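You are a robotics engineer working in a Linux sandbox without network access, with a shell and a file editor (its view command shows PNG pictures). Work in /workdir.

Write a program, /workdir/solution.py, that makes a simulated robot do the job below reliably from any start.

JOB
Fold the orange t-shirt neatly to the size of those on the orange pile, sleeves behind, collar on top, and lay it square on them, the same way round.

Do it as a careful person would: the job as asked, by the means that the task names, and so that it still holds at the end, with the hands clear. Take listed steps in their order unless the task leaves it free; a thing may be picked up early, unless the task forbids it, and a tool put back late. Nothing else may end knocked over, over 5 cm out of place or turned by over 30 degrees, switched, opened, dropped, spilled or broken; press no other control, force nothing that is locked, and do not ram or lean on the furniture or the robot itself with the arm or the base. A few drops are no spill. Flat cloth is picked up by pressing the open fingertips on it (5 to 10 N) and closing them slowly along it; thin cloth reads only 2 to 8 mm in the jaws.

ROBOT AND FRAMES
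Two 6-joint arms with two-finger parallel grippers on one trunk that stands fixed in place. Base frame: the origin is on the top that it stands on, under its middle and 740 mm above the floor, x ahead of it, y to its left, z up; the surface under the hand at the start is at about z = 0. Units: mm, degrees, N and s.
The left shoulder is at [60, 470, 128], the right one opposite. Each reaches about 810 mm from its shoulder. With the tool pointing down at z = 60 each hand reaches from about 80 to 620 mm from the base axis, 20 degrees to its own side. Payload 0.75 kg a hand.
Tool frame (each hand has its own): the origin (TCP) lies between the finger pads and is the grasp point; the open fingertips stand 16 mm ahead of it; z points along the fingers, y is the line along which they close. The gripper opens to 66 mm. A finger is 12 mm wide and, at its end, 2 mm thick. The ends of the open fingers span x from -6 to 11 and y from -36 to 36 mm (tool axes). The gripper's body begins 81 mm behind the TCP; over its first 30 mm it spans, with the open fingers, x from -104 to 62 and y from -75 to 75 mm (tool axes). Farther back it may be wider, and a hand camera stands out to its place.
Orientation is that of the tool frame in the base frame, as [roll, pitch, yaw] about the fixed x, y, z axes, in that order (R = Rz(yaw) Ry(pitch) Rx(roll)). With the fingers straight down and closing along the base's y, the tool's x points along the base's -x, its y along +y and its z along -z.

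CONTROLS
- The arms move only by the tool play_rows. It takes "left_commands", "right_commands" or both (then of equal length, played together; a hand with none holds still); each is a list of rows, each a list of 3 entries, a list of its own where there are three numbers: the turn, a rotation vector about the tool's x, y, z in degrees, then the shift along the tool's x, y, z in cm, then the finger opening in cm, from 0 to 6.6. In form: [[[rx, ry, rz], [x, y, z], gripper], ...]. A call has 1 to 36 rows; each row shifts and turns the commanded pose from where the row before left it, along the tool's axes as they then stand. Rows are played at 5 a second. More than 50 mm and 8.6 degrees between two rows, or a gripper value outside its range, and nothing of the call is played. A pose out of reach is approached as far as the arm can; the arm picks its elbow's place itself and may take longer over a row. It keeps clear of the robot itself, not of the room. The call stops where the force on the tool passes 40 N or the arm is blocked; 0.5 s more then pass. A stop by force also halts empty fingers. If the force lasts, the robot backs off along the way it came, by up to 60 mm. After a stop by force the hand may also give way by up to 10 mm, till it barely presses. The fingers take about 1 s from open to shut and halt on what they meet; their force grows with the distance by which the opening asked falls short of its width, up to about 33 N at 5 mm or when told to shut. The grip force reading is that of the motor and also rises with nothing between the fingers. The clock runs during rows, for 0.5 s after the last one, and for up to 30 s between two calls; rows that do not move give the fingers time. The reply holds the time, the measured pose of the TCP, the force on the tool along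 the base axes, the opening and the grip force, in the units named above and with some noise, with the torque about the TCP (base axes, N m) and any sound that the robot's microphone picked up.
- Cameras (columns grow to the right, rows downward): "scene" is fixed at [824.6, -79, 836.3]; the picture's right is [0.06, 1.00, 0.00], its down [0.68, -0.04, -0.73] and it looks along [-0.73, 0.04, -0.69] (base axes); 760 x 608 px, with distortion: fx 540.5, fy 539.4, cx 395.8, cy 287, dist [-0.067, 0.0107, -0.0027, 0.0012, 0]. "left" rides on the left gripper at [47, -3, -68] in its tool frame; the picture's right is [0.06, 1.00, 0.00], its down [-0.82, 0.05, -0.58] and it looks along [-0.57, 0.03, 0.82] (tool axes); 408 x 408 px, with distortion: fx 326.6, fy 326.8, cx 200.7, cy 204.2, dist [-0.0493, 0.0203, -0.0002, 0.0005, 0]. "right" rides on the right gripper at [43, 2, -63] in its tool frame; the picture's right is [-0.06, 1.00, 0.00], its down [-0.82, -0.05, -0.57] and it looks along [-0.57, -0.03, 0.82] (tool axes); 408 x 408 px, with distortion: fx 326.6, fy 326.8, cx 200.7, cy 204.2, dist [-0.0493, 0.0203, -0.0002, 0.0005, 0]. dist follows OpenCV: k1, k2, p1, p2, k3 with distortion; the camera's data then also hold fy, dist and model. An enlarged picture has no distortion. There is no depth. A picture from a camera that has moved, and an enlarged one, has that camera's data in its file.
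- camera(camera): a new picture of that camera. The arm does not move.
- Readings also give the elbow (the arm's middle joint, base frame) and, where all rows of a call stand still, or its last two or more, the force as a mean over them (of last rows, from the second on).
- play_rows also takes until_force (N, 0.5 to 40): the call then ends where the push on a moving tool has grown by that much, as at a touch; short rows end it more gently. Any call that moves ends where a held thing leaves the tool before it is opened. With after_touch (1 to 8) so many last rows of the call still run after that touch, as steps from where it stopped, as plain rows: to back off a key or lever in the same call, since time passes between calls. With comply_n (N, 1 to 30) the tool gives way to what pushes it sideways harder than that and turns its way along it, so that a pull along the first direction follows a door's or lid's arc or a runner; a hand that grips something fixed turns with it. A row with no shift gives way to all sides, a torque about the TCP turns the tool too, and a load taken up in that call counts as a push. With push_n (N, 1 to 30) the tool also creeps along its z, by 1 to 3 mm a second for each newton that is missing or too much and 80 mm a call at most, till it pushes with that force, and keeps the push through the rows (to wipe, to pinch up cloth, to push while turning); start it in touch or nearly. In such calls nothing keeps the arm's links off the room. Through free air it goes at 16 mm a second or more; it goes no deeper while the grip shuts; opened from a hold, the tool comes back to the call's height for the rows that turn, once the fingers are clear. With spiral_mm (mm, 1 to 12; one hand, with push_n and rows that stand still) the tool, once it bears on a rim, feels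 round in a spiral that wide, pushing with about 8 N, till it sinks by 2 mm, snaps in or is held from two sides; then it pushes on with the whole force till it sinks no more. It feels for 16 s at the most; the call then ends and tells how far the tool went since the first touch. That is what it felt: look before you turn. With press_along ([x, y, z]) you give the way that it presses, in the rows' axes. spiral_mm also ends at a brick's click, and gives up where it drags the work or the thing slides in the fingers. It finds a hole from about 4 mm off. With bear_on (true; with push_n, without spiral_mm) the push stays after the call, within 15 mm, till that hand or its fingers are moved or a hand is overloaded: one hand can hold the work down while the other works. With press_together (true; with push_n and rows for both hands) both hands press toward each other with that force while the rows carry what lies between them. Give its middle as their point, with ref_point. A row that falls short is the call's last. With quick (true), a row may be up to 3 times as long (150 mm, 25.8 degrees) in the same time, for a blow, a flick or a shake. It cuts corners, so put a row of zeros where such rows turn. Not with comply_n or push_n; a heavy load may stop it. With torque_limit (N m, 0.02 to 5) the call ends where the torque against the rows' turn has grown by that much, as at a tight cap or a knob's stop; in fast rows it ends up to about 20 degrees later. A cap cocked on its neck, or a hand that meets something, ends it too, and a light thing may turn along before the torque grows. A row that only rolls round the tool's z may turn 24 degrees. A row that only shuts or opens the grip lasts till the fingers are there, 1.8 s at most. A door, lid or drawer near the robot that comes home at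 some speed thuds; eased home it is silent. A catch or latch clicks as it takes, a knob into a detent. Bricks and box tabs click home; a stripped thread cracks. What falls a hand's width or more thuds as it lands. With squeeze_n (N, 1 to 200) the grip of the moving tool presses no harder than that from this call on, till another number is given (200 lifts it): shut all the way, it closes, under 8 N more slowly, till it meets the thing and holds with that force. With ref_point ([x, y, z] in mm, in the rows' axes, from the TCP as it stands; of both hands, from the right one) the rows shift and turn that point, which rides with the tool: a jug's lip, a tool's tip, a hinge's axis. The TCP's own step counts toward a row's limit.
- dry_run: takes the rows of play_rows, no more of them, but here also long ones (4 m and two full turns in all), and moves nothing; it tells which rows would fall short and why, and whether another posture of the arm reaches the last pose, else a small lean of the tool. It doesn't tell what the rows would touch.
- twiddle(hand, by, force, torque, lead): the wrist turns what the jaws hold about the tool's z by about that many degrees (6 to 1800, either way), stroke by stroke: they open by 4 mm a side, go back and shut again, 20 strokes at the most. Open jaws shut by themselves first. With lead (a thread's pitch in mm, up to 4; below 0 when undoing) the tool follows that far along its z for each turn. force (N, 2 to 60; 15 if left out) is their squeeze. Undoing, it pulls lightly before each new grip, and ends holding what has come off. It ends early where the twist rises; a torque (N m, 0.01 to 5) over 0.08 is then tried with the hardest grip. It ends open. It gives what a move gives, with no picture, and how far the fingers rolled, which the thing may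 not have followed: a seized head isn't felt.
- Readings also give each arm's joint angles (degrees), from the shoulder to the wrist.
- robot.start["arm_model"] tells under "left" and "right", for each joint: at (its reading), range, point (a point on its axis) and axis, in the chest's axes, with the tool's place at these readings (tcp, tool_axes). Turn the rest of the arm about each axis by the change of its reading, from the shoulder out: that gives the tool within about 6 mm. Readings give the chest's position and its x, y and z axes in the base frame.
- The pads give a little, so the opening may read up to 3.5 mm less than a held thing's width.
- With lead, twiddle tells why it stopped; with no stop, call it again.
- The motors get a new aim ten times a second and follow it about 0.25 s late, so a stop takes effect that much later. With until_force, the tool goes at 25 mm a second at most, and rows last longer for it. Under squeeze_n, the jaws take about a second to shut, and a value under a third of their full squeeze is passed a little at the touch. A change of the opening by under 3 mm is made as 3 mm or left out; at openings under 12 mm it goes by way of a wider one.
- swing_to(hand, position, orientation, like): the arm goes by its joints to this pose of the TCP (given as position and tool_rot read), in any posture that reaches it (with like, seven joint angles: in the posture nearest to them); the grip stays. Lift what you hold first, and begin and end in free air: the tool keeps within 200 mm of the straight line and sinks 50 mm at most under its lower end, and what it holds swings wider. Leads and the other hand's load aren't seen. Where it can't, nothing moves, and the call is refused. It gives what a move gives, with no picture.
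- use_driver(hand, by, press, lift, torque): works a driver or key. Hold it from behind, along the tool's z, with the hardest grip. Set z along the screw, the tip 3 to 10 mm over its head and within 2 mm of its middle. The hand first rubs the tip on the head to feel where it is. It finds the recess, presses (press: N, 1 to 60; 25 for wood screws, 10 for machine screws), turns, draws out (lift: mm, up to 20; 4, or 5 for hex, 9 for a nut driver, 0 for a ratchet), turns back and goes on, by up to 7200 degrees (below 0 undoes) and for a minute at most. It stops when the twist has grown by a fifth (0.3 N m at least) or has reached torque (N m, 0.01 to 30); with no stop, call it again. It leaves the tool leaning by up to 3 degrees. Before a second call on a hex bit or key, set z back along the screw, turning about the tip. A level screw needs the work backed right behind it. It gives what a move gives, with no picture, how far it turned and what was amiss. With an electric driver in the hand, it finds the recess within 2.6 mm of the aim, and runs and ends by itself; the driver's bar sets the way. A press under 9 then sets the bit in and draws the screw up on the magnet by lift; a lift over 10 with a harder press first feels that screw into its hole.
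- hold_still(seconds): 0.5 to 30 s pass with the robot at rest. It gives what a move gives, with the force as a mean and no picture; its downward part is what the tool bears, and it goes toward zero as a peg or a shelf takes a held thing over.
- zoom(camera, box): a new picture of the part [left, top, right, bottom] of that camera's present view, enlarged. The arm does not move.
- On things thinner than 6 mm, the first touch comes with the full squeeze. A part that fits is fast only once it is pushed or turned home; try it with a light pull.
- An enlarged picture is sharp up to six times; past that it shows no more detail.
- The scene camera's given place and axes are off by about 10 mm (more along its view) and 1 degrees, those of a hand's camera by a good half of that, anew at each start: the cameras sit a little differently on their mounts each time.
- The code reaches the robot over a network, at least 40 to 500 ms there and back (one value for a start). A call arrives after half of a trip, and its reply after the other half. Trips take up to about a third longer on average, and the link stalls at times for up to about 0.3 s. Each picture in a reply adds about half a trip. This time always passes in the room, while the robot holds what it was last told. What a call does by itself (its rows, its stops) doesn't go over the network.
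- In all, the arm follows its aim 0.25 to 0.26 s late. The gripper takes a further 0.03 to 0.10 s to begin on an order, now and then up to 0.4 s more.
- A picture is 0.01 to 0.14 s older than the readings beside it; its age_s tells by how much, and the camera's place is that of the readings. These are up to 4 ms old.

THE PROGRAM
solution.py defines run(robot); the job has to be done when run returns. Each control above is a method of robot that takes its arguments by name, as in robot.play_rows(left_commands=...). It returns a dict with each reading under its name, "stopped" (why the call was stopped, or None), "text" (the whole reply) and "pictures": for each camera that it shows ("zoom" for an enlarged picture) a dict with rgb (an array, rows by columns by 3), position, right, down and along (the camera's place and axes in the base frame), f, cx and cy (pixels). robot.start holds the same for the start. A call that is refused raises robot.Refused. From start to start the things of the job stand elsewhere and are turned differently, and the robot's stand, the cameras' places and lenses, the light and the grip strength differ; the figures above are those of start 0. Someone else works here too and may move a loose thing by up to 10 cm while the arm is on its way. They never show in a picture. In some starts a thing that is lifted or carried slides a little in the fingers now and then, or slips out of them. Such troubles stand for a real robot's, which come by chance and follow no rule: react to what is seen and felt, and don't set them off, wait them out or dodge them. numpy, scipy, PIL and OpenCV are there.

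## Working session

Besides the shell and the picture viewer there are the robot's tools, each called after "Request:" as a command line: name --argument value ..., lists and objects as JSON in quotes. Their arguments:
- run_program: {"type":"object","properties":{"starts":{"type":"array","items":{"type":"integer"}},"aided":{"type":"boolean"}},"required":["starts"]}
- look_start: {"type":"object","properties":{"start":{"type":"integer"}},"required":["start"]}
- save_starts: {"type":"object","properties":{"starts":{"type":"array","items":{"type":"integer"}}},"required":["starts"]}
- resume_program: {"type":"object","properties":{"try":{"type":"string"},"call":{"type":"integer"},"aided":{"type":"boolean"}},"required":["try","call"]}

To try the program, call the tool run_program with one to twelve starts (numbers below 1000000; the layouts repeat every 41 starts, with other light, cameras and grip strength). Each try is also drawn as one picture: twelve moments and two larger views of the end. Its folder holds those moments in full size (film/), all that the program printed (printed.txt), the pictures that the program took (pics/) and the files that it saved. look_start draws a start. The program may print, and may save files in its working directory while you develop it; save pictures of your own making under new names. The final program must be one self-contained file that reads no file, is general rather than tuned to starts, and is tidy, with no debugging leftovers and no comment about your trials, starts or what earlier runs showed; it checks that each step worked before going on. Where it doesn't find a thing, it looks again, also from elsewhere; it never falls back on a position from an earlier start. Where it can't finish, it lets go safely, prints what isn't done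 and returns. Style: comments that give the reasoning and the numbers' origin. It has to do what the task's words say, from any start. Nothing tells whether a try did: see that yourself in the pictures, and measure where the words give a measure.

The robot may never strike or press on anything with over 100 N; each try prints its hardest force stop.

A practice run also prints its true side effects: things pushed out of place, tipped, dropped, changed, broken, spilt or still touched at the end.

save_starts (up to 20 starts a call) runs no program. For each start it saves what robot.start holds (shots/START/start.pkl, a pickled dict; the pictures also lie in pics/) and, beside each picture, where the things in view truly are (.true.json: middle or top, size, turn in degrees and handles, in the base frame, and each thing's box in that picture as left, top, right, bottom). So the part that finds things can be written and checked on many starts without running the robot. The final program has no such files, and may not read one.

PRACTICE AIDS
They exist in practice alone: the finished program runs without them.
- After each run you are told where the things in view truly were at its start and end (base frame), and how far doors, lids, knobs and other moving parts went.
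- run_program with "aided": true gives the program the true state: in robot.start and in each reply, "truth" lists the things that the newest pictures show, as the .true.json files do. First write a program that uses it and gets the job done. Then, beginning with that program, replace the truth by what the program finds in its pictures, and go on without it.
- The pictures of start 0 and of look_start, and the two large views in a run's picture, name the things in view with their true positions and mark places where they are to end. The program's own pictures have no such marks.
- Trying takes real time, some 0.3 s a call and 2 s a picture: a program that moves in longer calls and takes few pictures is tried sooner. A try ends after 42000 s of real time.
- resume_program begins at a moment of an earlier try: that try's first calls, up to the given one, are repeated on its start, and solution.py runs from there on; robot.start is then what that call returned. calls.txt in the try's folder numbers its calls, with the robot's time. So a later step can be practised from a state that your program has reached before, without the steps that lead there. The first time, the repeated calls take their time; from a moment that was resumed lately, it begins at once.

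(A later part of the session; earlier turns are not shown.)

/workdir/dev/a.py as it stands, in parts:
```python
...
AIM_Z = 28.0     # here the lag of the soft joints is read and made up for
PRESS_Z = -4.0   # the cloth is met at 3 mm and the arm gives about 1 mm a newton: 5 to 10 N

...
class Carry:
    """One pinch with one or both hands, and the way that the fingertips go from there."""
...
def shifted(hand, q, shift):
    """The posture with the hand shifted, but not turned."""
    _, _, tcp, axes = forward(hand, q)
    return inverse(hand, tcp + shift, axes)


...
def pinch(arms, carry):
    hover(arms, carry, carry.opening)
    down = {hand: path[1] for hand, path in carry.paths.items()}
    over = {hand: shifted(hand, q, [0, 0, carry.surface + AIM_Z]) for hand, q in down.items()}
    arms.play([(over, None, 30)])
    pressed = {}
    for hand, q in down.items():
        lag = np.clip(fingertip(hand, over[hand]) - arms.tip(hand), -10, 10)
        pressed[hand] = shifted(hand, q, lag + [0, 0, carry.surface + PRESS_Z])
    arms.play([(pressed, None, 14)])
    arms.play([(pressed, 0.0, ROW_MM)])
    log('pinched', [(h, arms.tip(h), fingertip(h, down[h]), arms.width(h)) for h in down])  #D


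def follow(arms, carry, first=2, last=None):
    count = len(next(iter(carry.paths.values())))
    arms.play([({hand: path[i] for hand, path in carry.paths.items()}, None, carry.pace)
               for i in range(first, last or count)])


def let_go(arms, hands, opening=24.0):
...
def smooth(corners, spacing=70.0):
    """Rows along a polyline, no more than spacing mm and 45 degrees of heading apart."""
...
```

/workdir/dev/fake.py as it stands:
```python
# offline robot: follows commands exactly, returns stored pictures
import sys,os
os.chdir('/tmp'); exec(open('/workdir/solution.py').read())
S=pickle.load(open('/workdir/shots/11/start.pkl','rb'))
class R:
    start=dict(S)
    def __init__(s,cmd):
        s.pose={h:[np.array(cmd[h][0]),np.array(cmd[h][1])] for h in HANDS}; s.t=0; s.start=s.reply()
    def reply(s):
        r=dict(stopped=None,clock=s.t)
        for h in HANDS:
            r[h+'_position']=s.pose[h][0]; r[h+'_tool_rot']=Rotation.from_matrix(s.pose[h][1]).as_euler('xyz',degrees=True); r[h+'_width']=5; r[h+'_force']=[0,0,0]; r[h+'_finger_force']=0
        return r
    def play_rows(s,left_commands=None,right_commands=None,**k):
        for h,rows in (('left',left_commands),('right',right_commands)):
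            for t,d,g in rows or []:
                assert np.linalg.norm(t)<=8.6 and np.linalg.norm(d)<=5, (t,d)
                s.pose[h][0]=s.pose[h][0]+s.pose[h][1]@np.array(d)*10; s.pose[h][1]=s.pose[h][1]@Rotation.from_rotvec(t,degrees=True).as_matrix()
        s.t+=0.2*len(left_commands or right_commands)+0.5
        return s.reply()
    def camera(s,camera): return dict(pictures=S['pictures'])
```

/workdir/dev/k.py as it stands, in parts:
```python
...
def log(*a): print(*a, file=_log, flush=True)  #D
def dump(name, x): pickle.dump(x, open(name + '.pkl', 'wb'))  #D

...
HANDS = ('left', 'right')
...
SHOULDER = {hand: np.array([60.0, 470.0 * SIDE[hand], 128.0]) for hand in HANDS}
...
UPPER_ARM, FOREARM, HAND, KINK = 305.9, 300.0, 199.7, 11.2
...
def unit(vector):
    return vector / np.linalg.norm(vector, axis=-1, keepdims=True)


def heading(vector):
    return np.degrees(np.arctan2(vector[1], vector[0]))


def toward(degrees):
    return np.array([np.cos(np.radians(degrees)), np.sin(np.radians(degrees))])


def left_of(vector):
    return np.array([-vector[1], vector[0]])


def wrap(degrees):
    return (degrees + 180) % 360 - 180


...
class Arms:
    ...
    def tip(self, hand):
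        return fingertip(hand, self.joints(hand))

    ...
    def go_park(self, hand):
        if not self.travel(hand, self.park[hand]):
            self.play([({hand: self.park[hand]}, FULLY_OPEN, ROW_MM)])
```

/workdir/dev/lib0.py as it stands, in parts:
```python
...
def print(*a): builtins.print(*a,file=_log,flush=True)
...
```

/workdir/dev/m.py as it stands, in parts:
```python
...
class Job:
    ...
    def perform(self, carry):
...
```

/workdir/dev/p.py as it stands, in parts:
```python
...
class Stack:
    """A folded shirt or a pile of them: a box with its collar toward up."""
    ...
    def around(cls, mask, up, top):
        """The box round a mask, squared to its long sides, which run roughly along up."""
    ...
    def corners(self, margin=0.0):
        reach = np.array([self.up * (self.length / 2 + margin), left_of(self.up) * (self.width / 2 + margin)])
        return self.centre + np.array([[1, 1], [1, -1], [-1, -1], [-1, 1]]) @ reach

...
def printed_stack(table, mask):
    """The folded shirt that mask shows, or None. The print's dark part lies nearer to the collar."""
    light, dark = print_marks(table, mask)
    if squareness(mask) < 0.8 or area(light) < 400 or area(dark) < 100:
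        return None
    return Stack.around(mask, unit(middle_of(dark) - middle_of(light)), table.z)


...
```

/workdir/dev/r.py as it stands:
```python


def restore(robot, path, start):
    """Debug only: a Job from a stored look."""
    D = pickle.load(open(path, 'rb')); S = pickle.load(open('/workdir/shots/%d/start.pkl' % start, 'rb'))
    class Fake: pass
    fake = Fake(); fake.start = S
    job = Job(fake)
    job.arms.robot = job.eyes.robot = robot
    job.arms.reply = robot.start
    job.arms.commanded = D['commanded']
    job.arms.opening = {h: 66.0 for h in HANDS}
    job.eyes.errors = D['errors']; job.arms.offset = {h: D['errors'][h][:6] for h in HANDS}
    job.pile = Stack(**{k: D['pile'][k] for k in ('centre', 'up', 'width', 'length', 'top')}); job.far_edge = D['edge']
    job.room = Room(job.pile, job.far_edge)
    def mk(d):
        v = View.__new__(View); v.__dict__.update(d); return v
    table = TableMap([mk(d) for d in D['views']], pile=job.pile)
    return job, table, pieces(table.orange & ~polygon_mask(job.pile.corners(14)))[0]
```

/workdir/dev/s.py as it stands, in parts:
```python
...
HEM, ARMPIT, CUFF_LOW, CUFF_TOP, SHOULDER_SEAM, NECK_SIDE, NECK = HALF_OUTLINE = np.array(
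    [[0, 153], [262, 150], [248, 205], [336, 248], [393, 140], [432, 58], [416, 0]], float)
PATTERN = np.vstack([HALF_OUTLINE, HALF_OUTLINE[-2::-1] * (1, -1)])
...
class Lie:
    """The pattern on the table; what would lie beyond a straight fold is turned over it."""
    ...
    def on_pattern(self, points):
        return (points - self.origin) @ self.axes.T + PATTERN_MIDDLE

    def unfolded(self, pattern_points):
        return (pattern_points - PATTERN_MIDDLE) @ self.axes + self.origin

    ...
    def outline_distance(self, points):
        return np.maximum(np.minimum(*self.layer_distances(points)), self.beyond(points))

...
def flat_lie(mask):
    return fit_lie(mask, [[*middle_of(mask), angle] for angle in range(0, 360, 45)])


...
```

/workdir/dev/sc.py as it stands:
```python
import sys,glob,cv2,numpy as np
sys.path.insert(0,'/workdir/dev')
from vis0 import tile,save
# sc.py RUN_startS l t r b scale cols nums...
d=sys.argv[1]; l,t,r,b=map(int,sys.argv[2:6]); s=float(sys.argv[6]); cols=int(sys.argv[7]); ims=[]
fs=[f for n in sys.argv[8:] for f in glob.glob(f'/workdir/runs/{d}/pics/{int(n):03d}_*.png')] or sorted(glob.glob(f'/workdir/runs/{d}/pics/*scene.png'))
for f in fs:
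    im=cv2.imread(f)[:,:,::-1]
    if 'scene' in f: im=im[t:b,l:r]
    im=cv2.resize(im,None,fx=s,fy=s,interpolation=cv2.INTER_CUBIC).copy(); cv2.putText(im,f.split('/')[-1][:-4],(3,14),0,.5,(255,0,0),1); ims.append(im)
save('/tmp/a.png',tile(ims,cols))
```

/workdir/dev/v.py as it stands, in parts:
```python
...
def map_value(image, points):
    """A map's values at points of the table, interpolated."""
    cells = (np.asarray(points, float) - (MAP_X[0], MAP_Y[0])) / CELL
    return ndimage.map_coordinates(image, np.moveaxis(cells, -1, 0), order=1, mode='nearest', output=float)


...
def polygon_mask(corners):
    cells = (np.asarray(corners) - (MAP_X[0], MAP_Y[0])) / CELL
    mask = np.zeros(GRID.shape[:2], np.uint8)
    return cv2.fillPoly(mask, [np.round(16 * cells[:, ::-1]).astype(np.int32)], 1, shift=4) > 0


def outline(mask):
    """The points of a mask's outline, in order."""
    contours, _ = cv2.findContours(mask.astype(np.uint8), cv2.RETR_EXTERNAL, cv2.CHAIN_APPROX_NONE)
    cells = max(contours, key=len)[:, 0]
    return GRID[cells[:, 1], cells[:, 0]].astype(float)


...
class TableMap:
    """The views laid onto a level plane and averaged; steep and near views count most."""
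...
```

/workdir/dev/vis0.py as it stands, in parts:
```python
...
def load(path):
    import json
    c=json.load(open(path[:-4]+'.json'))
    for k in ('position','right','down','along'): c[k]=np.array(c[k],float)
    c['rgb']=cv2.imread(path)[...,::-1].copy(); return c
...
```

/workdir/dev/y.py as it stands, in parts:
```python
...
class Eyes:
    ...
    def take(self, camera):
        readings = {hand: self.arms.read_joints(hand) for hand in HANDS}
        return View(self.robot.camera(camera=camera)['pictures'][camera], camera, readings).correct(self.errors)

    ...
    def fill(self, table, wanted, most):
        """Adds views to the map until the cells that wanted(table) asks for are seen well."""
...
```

```bash
cd /workdir/dev; sed -n 165,185p ../runs/013_start11/calls.txt; python - <<'E'
s=open('s.py').read()
s=s.replace("[[0, 153], [262, 150], [248, 205], [336, 248], [393, 140], [432, 58], [416, 0]]","[[0, 157], [252, 159], [248, 200], [332, 246], [390, 140], [432, 53], [418, 0]]")
open('s.py','w').write(s)
s=open('a.py').read()
s=s.replace("""        pressed[hand] = shifted(hand, q, lag + [0, 0, carry.surface + PRESS_Z])""","""        inward = unit(SHOULDER[hand][:2] - arms.tip(hand)[:2])
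        pressed[hand] = shifted(hand, q, lag + [*PRESS_SLIDE * inward, carry.surface + PRESS_Z])""")
s=s.replace("PRESS_Z = -4.0 ","PRESS_SLIDE = 5.0  # under that push the soft joints let the fingertips slide this far outward\nPRESS_Z = -3.0 ")
open('a.py','w').write(s)
E
cat > e8.py <<'E'


def edge_at(mask, start, direction, far=320):
    """How far from start the mask ends along direction."""
    steps = np.arange(0.0, far)
    return steps[map_value(mask, start + steps[:, None] * direction) > 0.5].max()


def track(lie, mask, open_sides):
    """The pattern's pose from the parts of the outline that no fold has changed."""
    points = outline(mask)
    numbers = [*lie.origin, lie.angle]
    for band in (30, 15, 8):
        x, y = Lie(*numbers).on_pattern(points).T
        use = ((x > 370) & (np.abs(y) < 72)) | ((x < 40) & (np.abs(y) < 50))
        for side in open_sides:
            use |= (x < 225) & (side * y > 0)
        numbers = least_squares(lambda n: Lie(*n).outline_distance(points[use]), numbers, loss='cauchy', f_scale=band / 3, x_scale=(1, 1, 0.3)).x
    log('track', np.array(numbers))
    return Lie(*numbers)


def fold_way(edge, inward, flap, bite, opening, land=14.0, end_tilt=-50.0, radius=8.0):
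    """edge: point of the outline, flap: from there to the fold, bite: inner finger's distance from the edge."""
    free = flap - bite
    travel = 2 * free - 1.14 * radius
    exit_at = edge + bite * inward
    rows = [[*(exit_at - opening / 2 * inward), 0, 0]]
    for part, z, swing in ((0.0, 0.35 * free + 8, 0), (0.2, 0.75 * free + 10, 0), (0.5, 0.9 * free + 12, 0.3), (0.8, 0.65 * free + 12, 0.7), (1.04, 0.2 * free + land, 1), (1, land, 1)):
        rows.append([*(exit_at + part * travel * inward), z, swing * end_tilt])
    rows = np.array(rows)
    return np.c_[rows[:, :3], np.full(len(rows), heading(inward) - 90), np.zeros(len(rows)), rows[:, 3]]


def best_carry(ways, **kw):
    if len(ways) == 1:
        options = [Carry({h: ways[0]}, **kw) for h in HANDS]
    else:
        options = [Carry(dict(zip(hs, ways)), **kw) for hs in (HANDS, HANDS[::-1])]
    c = min(options, key=lambda c: c.strain)
    return c if c.possible else None


def go(job, carry, mask):
    if carry is None:
        log('NO CARRY'); return None
    try:
        job.perform(carry)
    except Blocked as e:
        log('BLOCKED', e); let_go(job.arms, list(carry.paths))
    return job.look(getattr(carry, 'footprint', outline(mask)))


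def pile_look(job):
    table = TableMap(z=55.0)
    near = polygon_mask(job.pile.corners(40))
    job.eyes.fill(table, lambda t: near, 3)
    dump('pilelook%.0f' % job.arms.reply['clock'], dict(views=[v.__dict__ for v in table.views], pile=job.pile.__dict__, truth=job.arms.reply.get('truth')))
    log('PILE LOOK', job.arms.reply.get('truth'))


def run(robot):
    job, table, mask = restore(robot, '/workdir/runs/013_start11/look01.pkl', 11)
    lie = track(flat_lie(mask), mask, (1, -1))
    for side in (1, -1):
        for x, line in ((320, 96), (25, 78)):
            out = side * left_of(lie.up)
            spine = lie.unfolded(np.array([x, 0.0]))
            reach = edge_at(mask, spine, out)
            log('side', side, x, reach)
            if reach > line + 20:
                way = fold_way(spine + reach * out, -out, reach - line, 25, 36)
                table, mask = go(job, best_carry([way], opening=36.0, pace=22.0), mask) or (table, mask)
                lie = track(lie, mask, (-1,) if side == 1 else ())
    ways = []
    for side in (1, -1):
        foot = lie.unfolded(np.array([189.0, side * 68]))
        reach = edge_at(mask, foot, lie.up)
        ways.append(fold_way(foot + reach * lie.up, -lie.up, reach, 38, 44, land=22, end_tilt=-40, radius=12))
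    for w, o in zip(ways, ways[::-1]): w[:, 4] = 32 * np.sign(toward(w[0, 3]) @ (o[0, :2] - w[0, :2]))
    table, mask = go(job, best_carry(ways, opening=44.0, pace=30.0, surface=2.0), mask) or (table, mask)
    pack = Stack.around(mask, -lie.up, 30); pile = job.pile
    log('pack', pack.__dict__)
    out, last = -left_of(pack.up), -left_of(pile.up)
    edge = pack.centre + edge_at(mask, pack.centre, out) * out
    grip = edge - 18 * out; first = heading(out) - 90; final = first + wrap(heading(last) - heading(out))
    at = lambda s: pile.centre + s * last
    way = smooth([[*grip, 0, first, 0, 0], [*(grip + 10 * out), 40, first, 0, -20], [*at(-230), 60, final, 0, -40], [*at(-130), 110, final, 0, -40],
                  [*at(30), 100, final, 0, -45], [*at(pile.width / 2 - 22), pile.top + 28, final, 0, -45]], 60)
    carry = best_carry([way], opening=52.0, surface=5.0, pace=24.0)
    if carry:
        job.perform(carry)
        job.arms.go_park('left'); job.arms.go_park('right')
        pile_look(job)
    else: log('NO CARRY')
E
./build.sh k.py v.py c.py y.py p.py s.py a.py m.py r.py e8.py
cat > t7.py <<'E'
exec(open('/workdir/dev/fake.py').read())
D=pickle.load(open('/workdir/runs/013_start11/look01.pkl','rb'))
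state={}
def look(self,expected):
    L=Lie(333,-20,0.8); state['n']=state.get('n',0)+1
    return None,polygon_mask(L.unfolded(PATTERN if state['n']<4 else np.array([[0,80],[410,96],[432,53],[418,0],[432,-53],[410,-96],[0,-80]]) if state['n']==4 else np.array([[190,94],[-40,94],[-40,-94],[190,-94.]])))
Job.look=look
p0=Job.perform
def perf(self,c): state['carry']=c; print('carry %.2f'%c.strain,{h:(w[0],w[-1]) for h,w in c.ways.items()}); p0(self,c)
Job.perform=perf
pile_look=lambda job:0
run(R(D['commanded']))
E
rm -f /tmp/log.txt; python t7.py; grep -E 'NO CARRY|track|side' /tmp/log.txt
```

```text
165 346.9 s camera
166 354.5 s play_rows
167 355.3 s play_rows
168 355.4 s camera
169 357.9 s play_rows
170 358.7 s play_rows
171 358.8 s camera
172 363.6 s play_rows
173 365.8 s play_rows
174 366.8 s play_rows
175 368.0 s play_rows
176 369.2 s play_rows
177 371.6 s play_rows
178 371.7 s camera
179 373.8 s play_rows
180 373.9 s camera
181 375.2 s play_rows
182 376.7 s play_rows
183 380.1 s play_rows
184 383.4 s play_rows
185 384.3 s play_rows
1299 ../solution.py
carry 0.47 {'left': (array([ 435.6,  173.9,    0. , -178.7,    0. ,    0. ]), array([ 439.3,    7. ,   14. , -178.7,    0. ,  -50. ]))}
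carry 0.11 {'left': (array([ 137.8,  127.8,    0. , -178.8,    0. ,    0. ]), array([ 140.3,    8.9,   14. , -178.8,    0. ,  -50. ]))}
carry 0.42 {'right': (array([ 440.9, -252. ,    0. ,    1.2,    0. ,    0. ]), array([435.6,  -1.2,  14. ,   1.2,   0. , -50. ]))}
carry 0.06 {'right': (array([ 142.3, -173. ,    0. ,    0.6,    0. ,    0. ]), array([141. , -52.1,  14. ,   0.6,   0. , -50. ]))}
carry 0.15 {'left': (array([ 522.9,   50.1,    0. , -269. ,  -32. ,    0. ]), array([ 118.6,   42.8,   22. , -269. ,  -32. ,  -40. ])), 'right': (array([ 524.3,  -85.9,    0. , -269. ,   32. ,    0. ]), array([ 122.1,  -93.2,   22. , -269. ,   32. ,  -40. ]))}
carry 0.33 {'left': (array([188.7,  55. ,   0. ,   1. ,   0. ,   0. ]), array([346. , 536.2,  63. , -25.9,   0. , -45. ]))}
track [337.3 -20.8   1.3]
side 1 320 200.0
track [333.4 -18.6   1.2]
side 1 25 158.0
track [333.4 -18.6   1.2]
side -1 320 242.0
track [333.2 -18.5   0.6]
side -1 25 159.0
track [332.6 -20.8   1. ]
```

Request:
resume_program --try "013_start11" --call 170 --aided true

```text
start 11: the program ran to its end; ended at 561 s after 101 calls; force stops 0; side effects: none; picture: runs/014_start11/film.png
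truly, at the start (base frame, mm): orange t-shirt middle [423.0, -30.0, 28.0], its own corners (two of the hem, then the upper outer ends) [[484.0, -54.0, 2.0], [464.0, 36.0, 2.0], [437.0, 66.0, 1.0], [459.0, -116.0, 1.0]], the middle of its top edge [326.0, 0.0, 2.0], 21% lying open; folded orange t-shirt middle [316.0, 475.0, 31.0], turned 63.0 degrees; folded orange t-shirt middle [323.0, 476.0, 10.0], turned 61.0 degrees
truly, at the end (base frame, mm): orange t-shirt middle [306.0, 407.0, 40.0], its own corners (two of the hem, then the upper outer ends) [[263.0, 277.0, 24.0], [224.0, 352.0, 18.0], [357.0, 525.0, 45.0], [279.0, 284.0, 27.0]], the middle of its top edge [233.0, 517.0, 45.0], 35% lying open
```

```bash
cd /workdir/dev; ls ../runs/014_start11; cut -c1-220 ../runs/014_start11/log.txt | grep -v '^  play'; python big.py 0.95 250 3 014_start11:1,2,3,4,5,p
```

```text
calls.txt
film
film.png
log.txt
look01.pkl
look02.pkl
look03.pkl
look04.pkl
look05.pkl
pics
pilelook561.pkl
printed.txt
solution.py
track [337.3 -20.8   1.3]
side 1 320 200.0
CARRY 0.47342075651576576 {'left': (array([ 435.6,  173.9,    0. , -178.7,    0. ,    0. ]), array([ 439.3,    7. ,   14. , -178.7,    0. ,  -50. ]))}
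pinched [('left', array([432.6, 168.2,   6.4]), array([435.6, 173.9,   0. ]), 2.6)]
LOOK 1 2 area 115376.0 t 393.1 [{'name': 'orange t-shirt', 'centre': [336.0, -40.0, 6.0], 'corners': [[116.0, -183.0, 6.0], [473.0, -210.0, 9.0], [521.0, 75.0, 5.0], [134.0, 130.0, 6.0]], 'top_z': 32.0, 'own_corners': [[
track [327.1 -18.7   3.2]
side 1 25 153.0
CARRY 0.11414375941797553 {'left': (array([ 126.8,  115.9,    0. , -176.8,    0. ,    0. ]), array([ 132.9,    7.2,   14. , -176.8,    0. ,  -50. ]))}
pinched [('left', array([128.4, 112.3,   3.7]), array([126.8, 115.9,  -0. ]), 2.9)]
LOOK 2 2 area 110724.0 t 423.6 [{'name': 'orange t-shirt', 'centre': [335.0, -43.0, 6.0], 'corners': [[108.0, 39.0, 4.0], [110.0, -177.0, 5.0], [471.0, -210.0, 10.0], [521.0, 75.0, 5.0]], 'top_z': 32.0, 'own_corners': [[
track [327.6 -18.    0.8]
side -1 320 191.0
CARRY 0.24082721276144262 {'right': (array([ 432.8, -201. ,    0. ,    0.8,    0. ,    0. ]), array([430.7, -52.2,  14. ,   0.8,   0. , -50. ]))}
pinched [('right', array([ 430.9, -195. ,    7.5]), array([ 432.8, -201. ,   -0. ]), 3.8)]
LOOK 3 2 area 87148.0 t 455.2 [{'name': 'orange t-shirt', 'centre': [338.0, -27.0, 9.0], 'corners': [[108.0, 39.0, 5.0], [142.0, -189.0, 5.0], [520.0, -106.0, 3.0], [524.0, 68.0, 5.0]], 'top_z': 41.0, 'own_corners': [[14
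track [325.7 -11.3  -0.9]
side -1 25 145.0
CARRY 0.0644475910076521 {'right': (array([ 131. , -146.6,    0. ,   -0.9,    0. ,    0. ]), array([132.5, -53.7,  14. ,  -0.9,   0. , -50. ]))}
pinched [('right', array([ 131.3, -145.3,    3.7]), array([ 131. , -146.6,    0. ]), 3.8)]
LOOK 4 1 area 76368.0 t 486.2 [{'name': 'orange t-shirt', 'centre': [338.0, -22.0, 9.0], 'corners': [[107.0, 29.0, 5.0], [121.0, -90.0, 13.0], [520.0, -106.0, 3.0], [524.0, 68.0, 5.0]], 'top_z': 42.0, 'own_corners': [[14
track [325.3 -17.8  -0.4]
CARRY 0.1338441705450779 {'left': (array([518.3,  48.3,   0. ,  89.6, -32. ,   0. ]), array([112. ,  51.1,  22. ,  89.6, -32. , -40. ])), 'right': (array([508.4, -87.6,   0. ,  89.6,  32. ,   0. ]), array([120.1, -85. , 
pinched [('left', array([513.4,  43.3,  11. ]), array([518.3,  48.3,   0. ]), 3.2), ('right', array([506.4, -82. ,  11.3]), array([508.4, -87.6,  -0. ]), 4.3)]
LOOK 5 2 area 43172.0 t 529.4 [{'name': 'orange t-shirt', 'centre': [201.0, -19.0, 16.0], 'corners': [[92.0, -101.0, 3.0], [291.0, -117.0, 30.0], [291.0, 75.0, 16.0], [84.0, 64.0, 16.0]], 'top_z': 45.0, 'own_corners': [[
pack {'centre': array([187. , -19.3]), 'up': array([-1., -0.]), 'width': np.float64(210.40025367338995), 'length': np.float64(233.64347171025017), 'top': 30}
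CARRY 0.3303610676118694 {'left': (array([186.7,  60.7,   0. ,   0.3,   0. ,   0. ]), array([346. , 536.2,  63. , -25.9,   0. , -45. ]))}
pinched [('left', array([187.1,  57.9,  10.5]), array([186.7,  60.7,   0. ]), 5.8)]
PILE LOOK [{'name': 'orange t-shirt', 'centre': [306.0, 407.0, 40.0], 'corners': [[253.0, 550.0, 62.0], [248.0, 248.0, 9.0], [381.0, 310.0, 23.0], [349.0, 558.0, 76.0]], 'top_z': 86.0, 'own_corners': [[263.0, 277.0, 24.0
```

View /tmp/a.png

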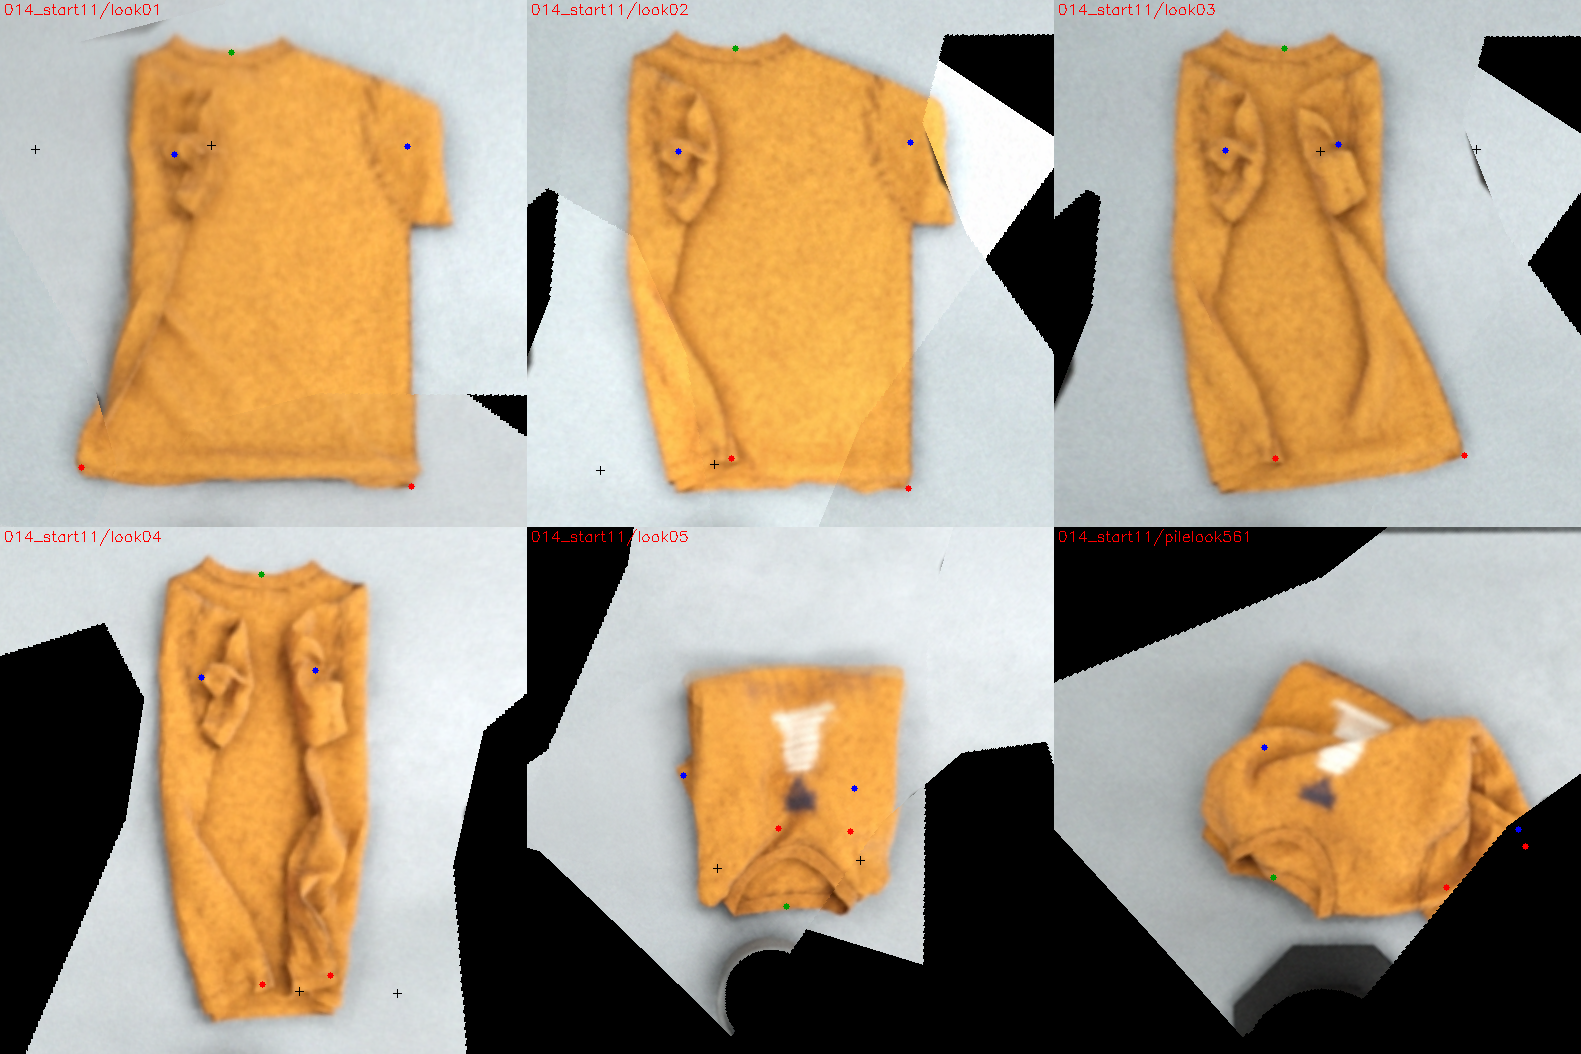

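```bash
cd /workdir/dev
python sc.py 014_start11 230 100 760 540 0.75 4; grep -n camera ../runs/014_start11/calls.txt | tail -8; tail -32 ../runs/014_start11/calls.txt | tr '\n' ';'; grep 'LOOK 5' ../runs/014_start11/log.txt
```

```text
237:237 486.3 s camera
244:244 504.9 s camera
246:246 508.3 s camera
253:253 526.7 s camera
256:256 529.5 s camera
263:263 547.8 s camera
265:265 551.2 s camera
271:271 561.0 s camera
240 494.8 s play_rows;241 496.1 s play_rows;242 501.8 s play_rows;243 504.8 s play_rows;244 504.9 s camera;245 508.2 s play_rows;246 508.3 s camera;247 510.1 s play_rows;248 511.6 s play_rows;249 516.0 s play_rows;250 520.2 s play_rows;251 525.7 s play_rows;252 526.6 s play_rows;253 526.7 s camera;254 528.5 s play_rows;255 529.4 s play_rows;256 529.5 s camera;257 537.5 s play_rows;258 538.5 s play_rows;259 539.5 s play_rows;260 540.9 s play_rows;261 542.9 s play_rows;262 547.7 s play_rows;263 547.8 s camera;264 551.1 s play_rows;265 551.2 s camera;266 552.4 s play_rows;267 553.8 s play_rows;268 556.2 s play_rows;269 560.1 s play_rows;270 560.9 s play_rows;271 561.0 s camera;LOOK 5 2 area 43172.0 t 529.4 [{'name': 'orange t-shirt', 'centre': [201.0, -19.0, 16.0], 'corners': [[92.0, -101.0, 3.0], [291.0, -117.0, 30.0], [291.0, 75.0, 16.0], [84.0, 64.0, 16.0]], 'top_z': 45.0, 'own_corners': [[147.0, -76.0, 14.0], [150.0, -7.0, 11.0], [201.0, 83.0, 1.0], [188.0, -79.0, 19.0]], 'lies_open': 0.28, 'neck': [76.0, -15.0, 2.0]}]
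```

View /tmp/a.png

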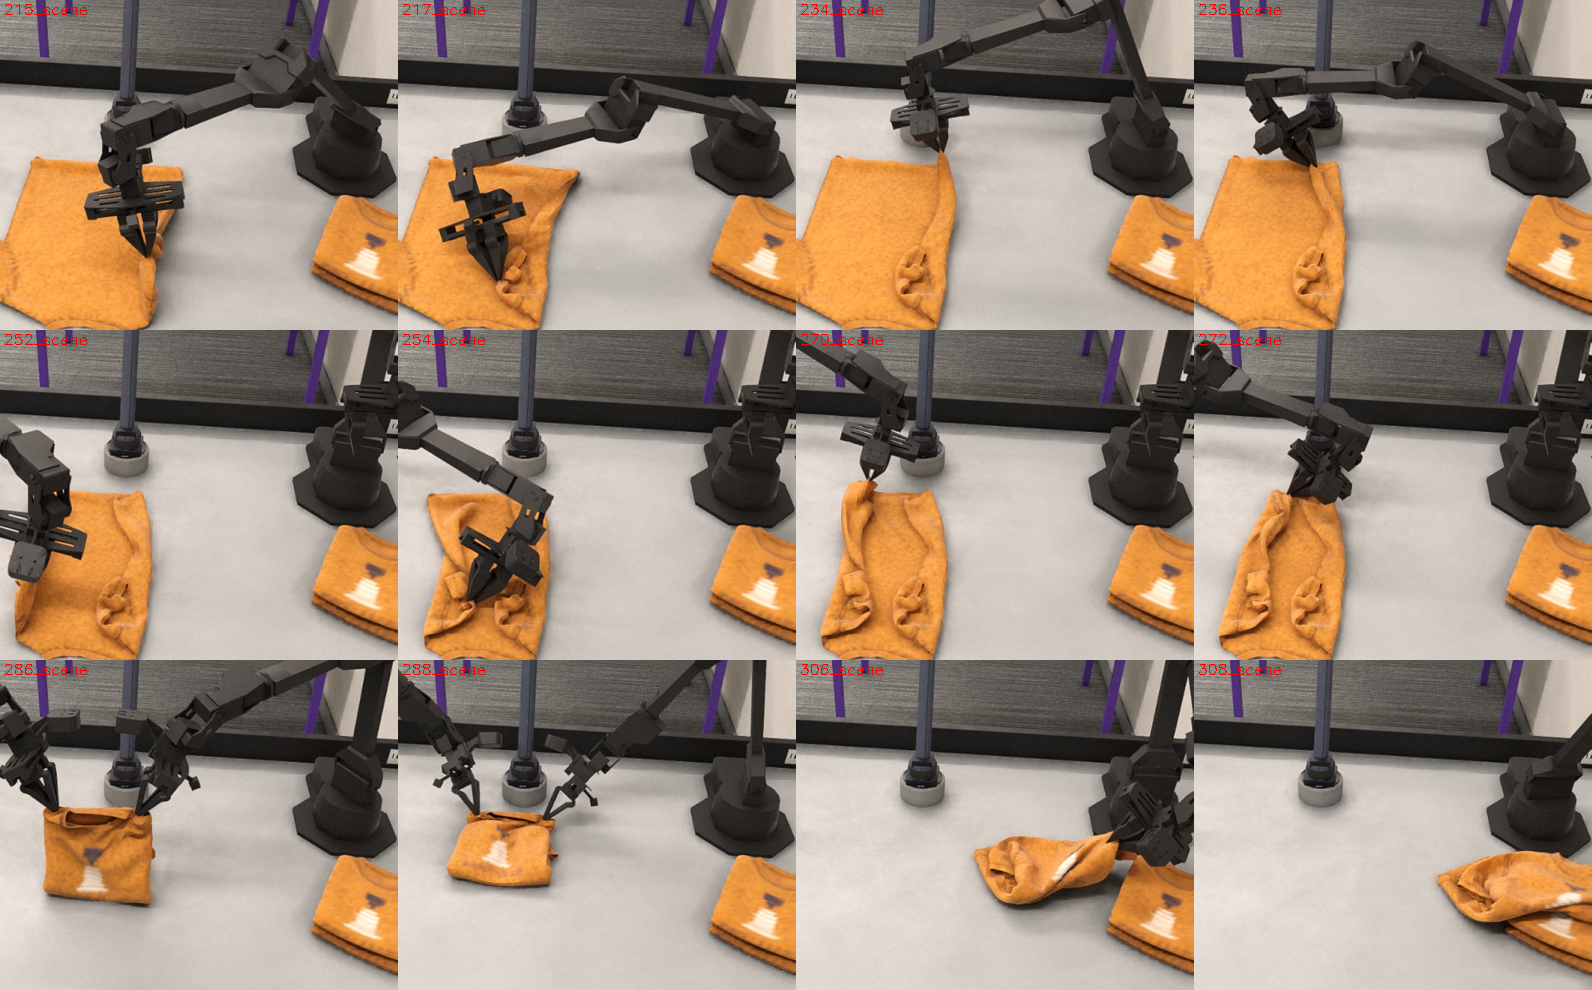

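```bash
cd /workdir/dev; python - <<'E'
s=open('e8.py').read()
open('e8lib.py','w').write(s[:s.index('def run(')])
E
cat > e9.py <<'E'


def plan_transfer(job, pack, mask, bite, opening):
    pile = job.pile
    edge = pack.centre - edge_at(mask, pack.centre, -pack.up) * pack.up
    grip = edge + (bite - opening / 2) * pack.up
    facing = heading(pack.up); length = pack.length - 15
    options = []
    for hand in HANDS:
        for more, over in [(m, o) for m in (0, 360, -360) for o in (30, 5, -20)]:
            turned = wrap(heading(pile.up) - facing) + more
            if abs(turned) > 270: continue
            first, last = facing - 90, facing - 90 + turned
            at = lambda s: pile.centre + s * pile.up
            high = pile.top + length + 25
            end = -pile.length / 2 + 18
            way = smooth([[*grip, 0, first, 0, 0], [*(grip + 5 * pack.up), 70, first, 0, 15],
                          [*(grip + 0.35 * length * pack.up), high, first, 0, 0],
                          [*at(pile.length / 2 + over), high, last, 0, 0],
                          [*at(pile.length / 2 + over), high - 35, last, 0, 0],
                          [*at(pile.length / 2 - 70), high - 70, last, 0, 15],
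                          [*at(end + 25), pile.top + 70, last, 0, 40], [*at(end), pile.top + 22, last, 0, 50]], 80)
            options.append(Carry({hand: way}, opening=opening, surface=3.0, pace=24.0)); options[-1].strain += (30 - over) / 200
    c = min(options, key=lambda c: c.strain)
    return c if c.possible else None


def run(robot):
    job, table, mask = restore(robot, '/workdir/runs/014_start11/look05.pkl', 11)
    pack = printed_stack(table, mask)
    log('pack', pack.__dict__)
    carry = plan_transfer(job, pack, mask, 40, 50.0)
    pinch(job.arms, carry)
    n = len(carry.paths['left']); i = 2
    while i < n:
        follow(job.arms, carry, i, min(i + 3, n)); i += 3
        job.eyes.take('scene')
    let_go(job.arms, ['left'])
    job.arms.go_park('left'); job.arms.go_park('right')
    pile_look(job)
E
./build.sh k.py v.py c.py y.py p.py s.py a.py m.py r.py e8lib.py e9.py
cat > t7.py <<'E'
exec(open('/workdir/dev/fake.py').read())
D=pickle.load(open('/workdir/runs/014_start11/look05.pkl','rb'))
pile_look=lambda job:0
run(R(D['commanded']))
E
rm -f /tmp/log.txt; python t7.py; cut -c1-150 /tmp/log.txt
```

```text
1305 ../solution.py
pack {'centre': array([187. , -19.3]), 'up': array([-1., -0.]), 'width': np.float64(210.4002649116881), 'length': np.float64(233.64346157001245), 'top
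  play t=4.1 rows 18 sim 4.1 real 0 l tip [287.  -18.8  85. ] err [ 0. -0.  0.] F [0 0 0] w 5.0/0
  play t=5.0 rows 2 sim 0.9 real 0 l tip [287.  -18.8  31. ] err [ 0.  0. -0.] F [0 0 0] w 5.0/0
  play t=6.1 rows 3 sim 1.1 real 0 l tip [284.9 -14.3  -0. ] err [ 0.  0. -0.] F [0 0 0] w 5.0/0
  play t=6.8 rows 1 sim 0.7 real 0 l tip [284.9 -14.3  -0. ] err [ 0.  0. -0.] F [0 0 0] w 5.0/0
pinched [('left', array([284.9, -14.3,  -0. ]), array([287. , -18.8,  -0. ]), 5)]
  play t=9.7 rows 12 sim 2.9 real 0 l tip [234.3 -19.  209.1] err [ 0. -0. -0.] F [0 0 0] w 5.0/0
  play t=12.6 rows 12 sim 2.9 real 0 l tip [211.  136.7 278.6] err [ 0. -0. -0.] F [0 0 0] w 5.0/0
  play t=15.5 rows 12 sim 2.9 real 0 l tip [211.7 370.4 278.6] err [ 0.  0. -0.] F [0 0 0] w 5.0/0
  play t=18.0 rows 10 sim 2.5 real 0 l tip [212.1 526.2 243.6] err [ 0.  0. -0.] F [0 0 0] w 5.0/0
  play t=20.1 rows 8 sim 2.1 real 0 l tip [328.7 469.6 156.8] err [ 0.  0. -0.] F [0 0 0] w 5.0/0
  play t=22.0 rows 7 sim 1.9 real 0 l tip [400.2 434.9  57. ] err [ 0.  0. -0.] F [0 0 0] w 5.0/0
  play t=22.7 rows 1 sim 0.7 real 0 l tip [400.2 434.9  57. ] err [ 0.  0. -0.] F [0 0 0] w 5.0/0
  play t=23.8 rows 3 sim 1.1 real 0 l tip [400.2 434.9 112. ] err [ 0.  0. -0.] F [0 0 0] w 5.0/0
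  play t=27.5 rows 16 sim 3.7 real 0 l tip [300. 420. 270.] err [ 0.  0. -0.] F [0 0 0] w 5.0/0
```

Request:
resume_program --try "014_start11" --call 255 --aided true

```text
start 11: the program ran to its end; ended at 567 s after 22 calls; force stops 0; side effects: none; picture: runs/015_start11/film.png
truly, at the start (base frame, mm): orange t-shirt middle [423.0, -30.0, 28.0], its own corners (two of the hem, then the upper outer ends) [[484.0, -54.0, 2.0], [464.0, 36.0, 2.0], [437.0, 66.0, 1.0], [459.0, -116.0, 1.0]], the middle of its top edge [326.0, 0.0, 2.0], 21% lying open; folded orange t-shirt middle [316.0, 475.0, 31.0], turned 63.0 degrees; folded orange t-shirt middle [323.0, 476.0, 10.0], turned 61.0 degrees
truly, at the end (base frame, mm): orange t-shirt middle [303.0, 477.0, 64.0], its own corners (two of the hem, then the upper outer ends) [[238.0, 502.0, 43.0], [261.0, 532.0, 43.0], [264.0, 593.0, 42.0], [232.0, 425.0, 44.0]], the middle of its top edge [231.0, 515.0, 43.0], 23% lying open
```

```bash
cd /workdir/dev; cut -c1-400 ../runs/015_start11/log.txt | grep -v '^  play'; python sc.py 015_start11 230 0 760 540 0.7 4; cp /tmp/a.png /tmp/b.png; python big.py 0.6 200 3 015_start11:p
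```

```text
pack {'centre': array([187. , -19.3]), 'up': array([-1., -0.]), 'width': np.float64(210.4002649116881), 'length': np.float64(233.64346157001245), 'top': 3.0}
pinched [('left', array([281.2, -19.7,   7.1]), array([287. , -18.8,  -0. ]), 4.1)]
PILE LOOK [{'name': 'orange t-shirt', 'centre': [303.0, 477.0, 64.0], 'corners': [[191.0, 432.0, 50.0], [403.0, 404.0, 66.0], [416.0, 471.0, 52.0], [256.0, 599.0, 51.0]], 'top_z': 115.0, 'own_corners': [[238.0, 502.0, 43.0], [261.0, 532.0, 43.0], [264.0, 593.0, 42.0], [232.0, 425.0, 44.0]], 'lies_open': 0.23, 'neck': [231.0, 515.0, 43.0]}]
```

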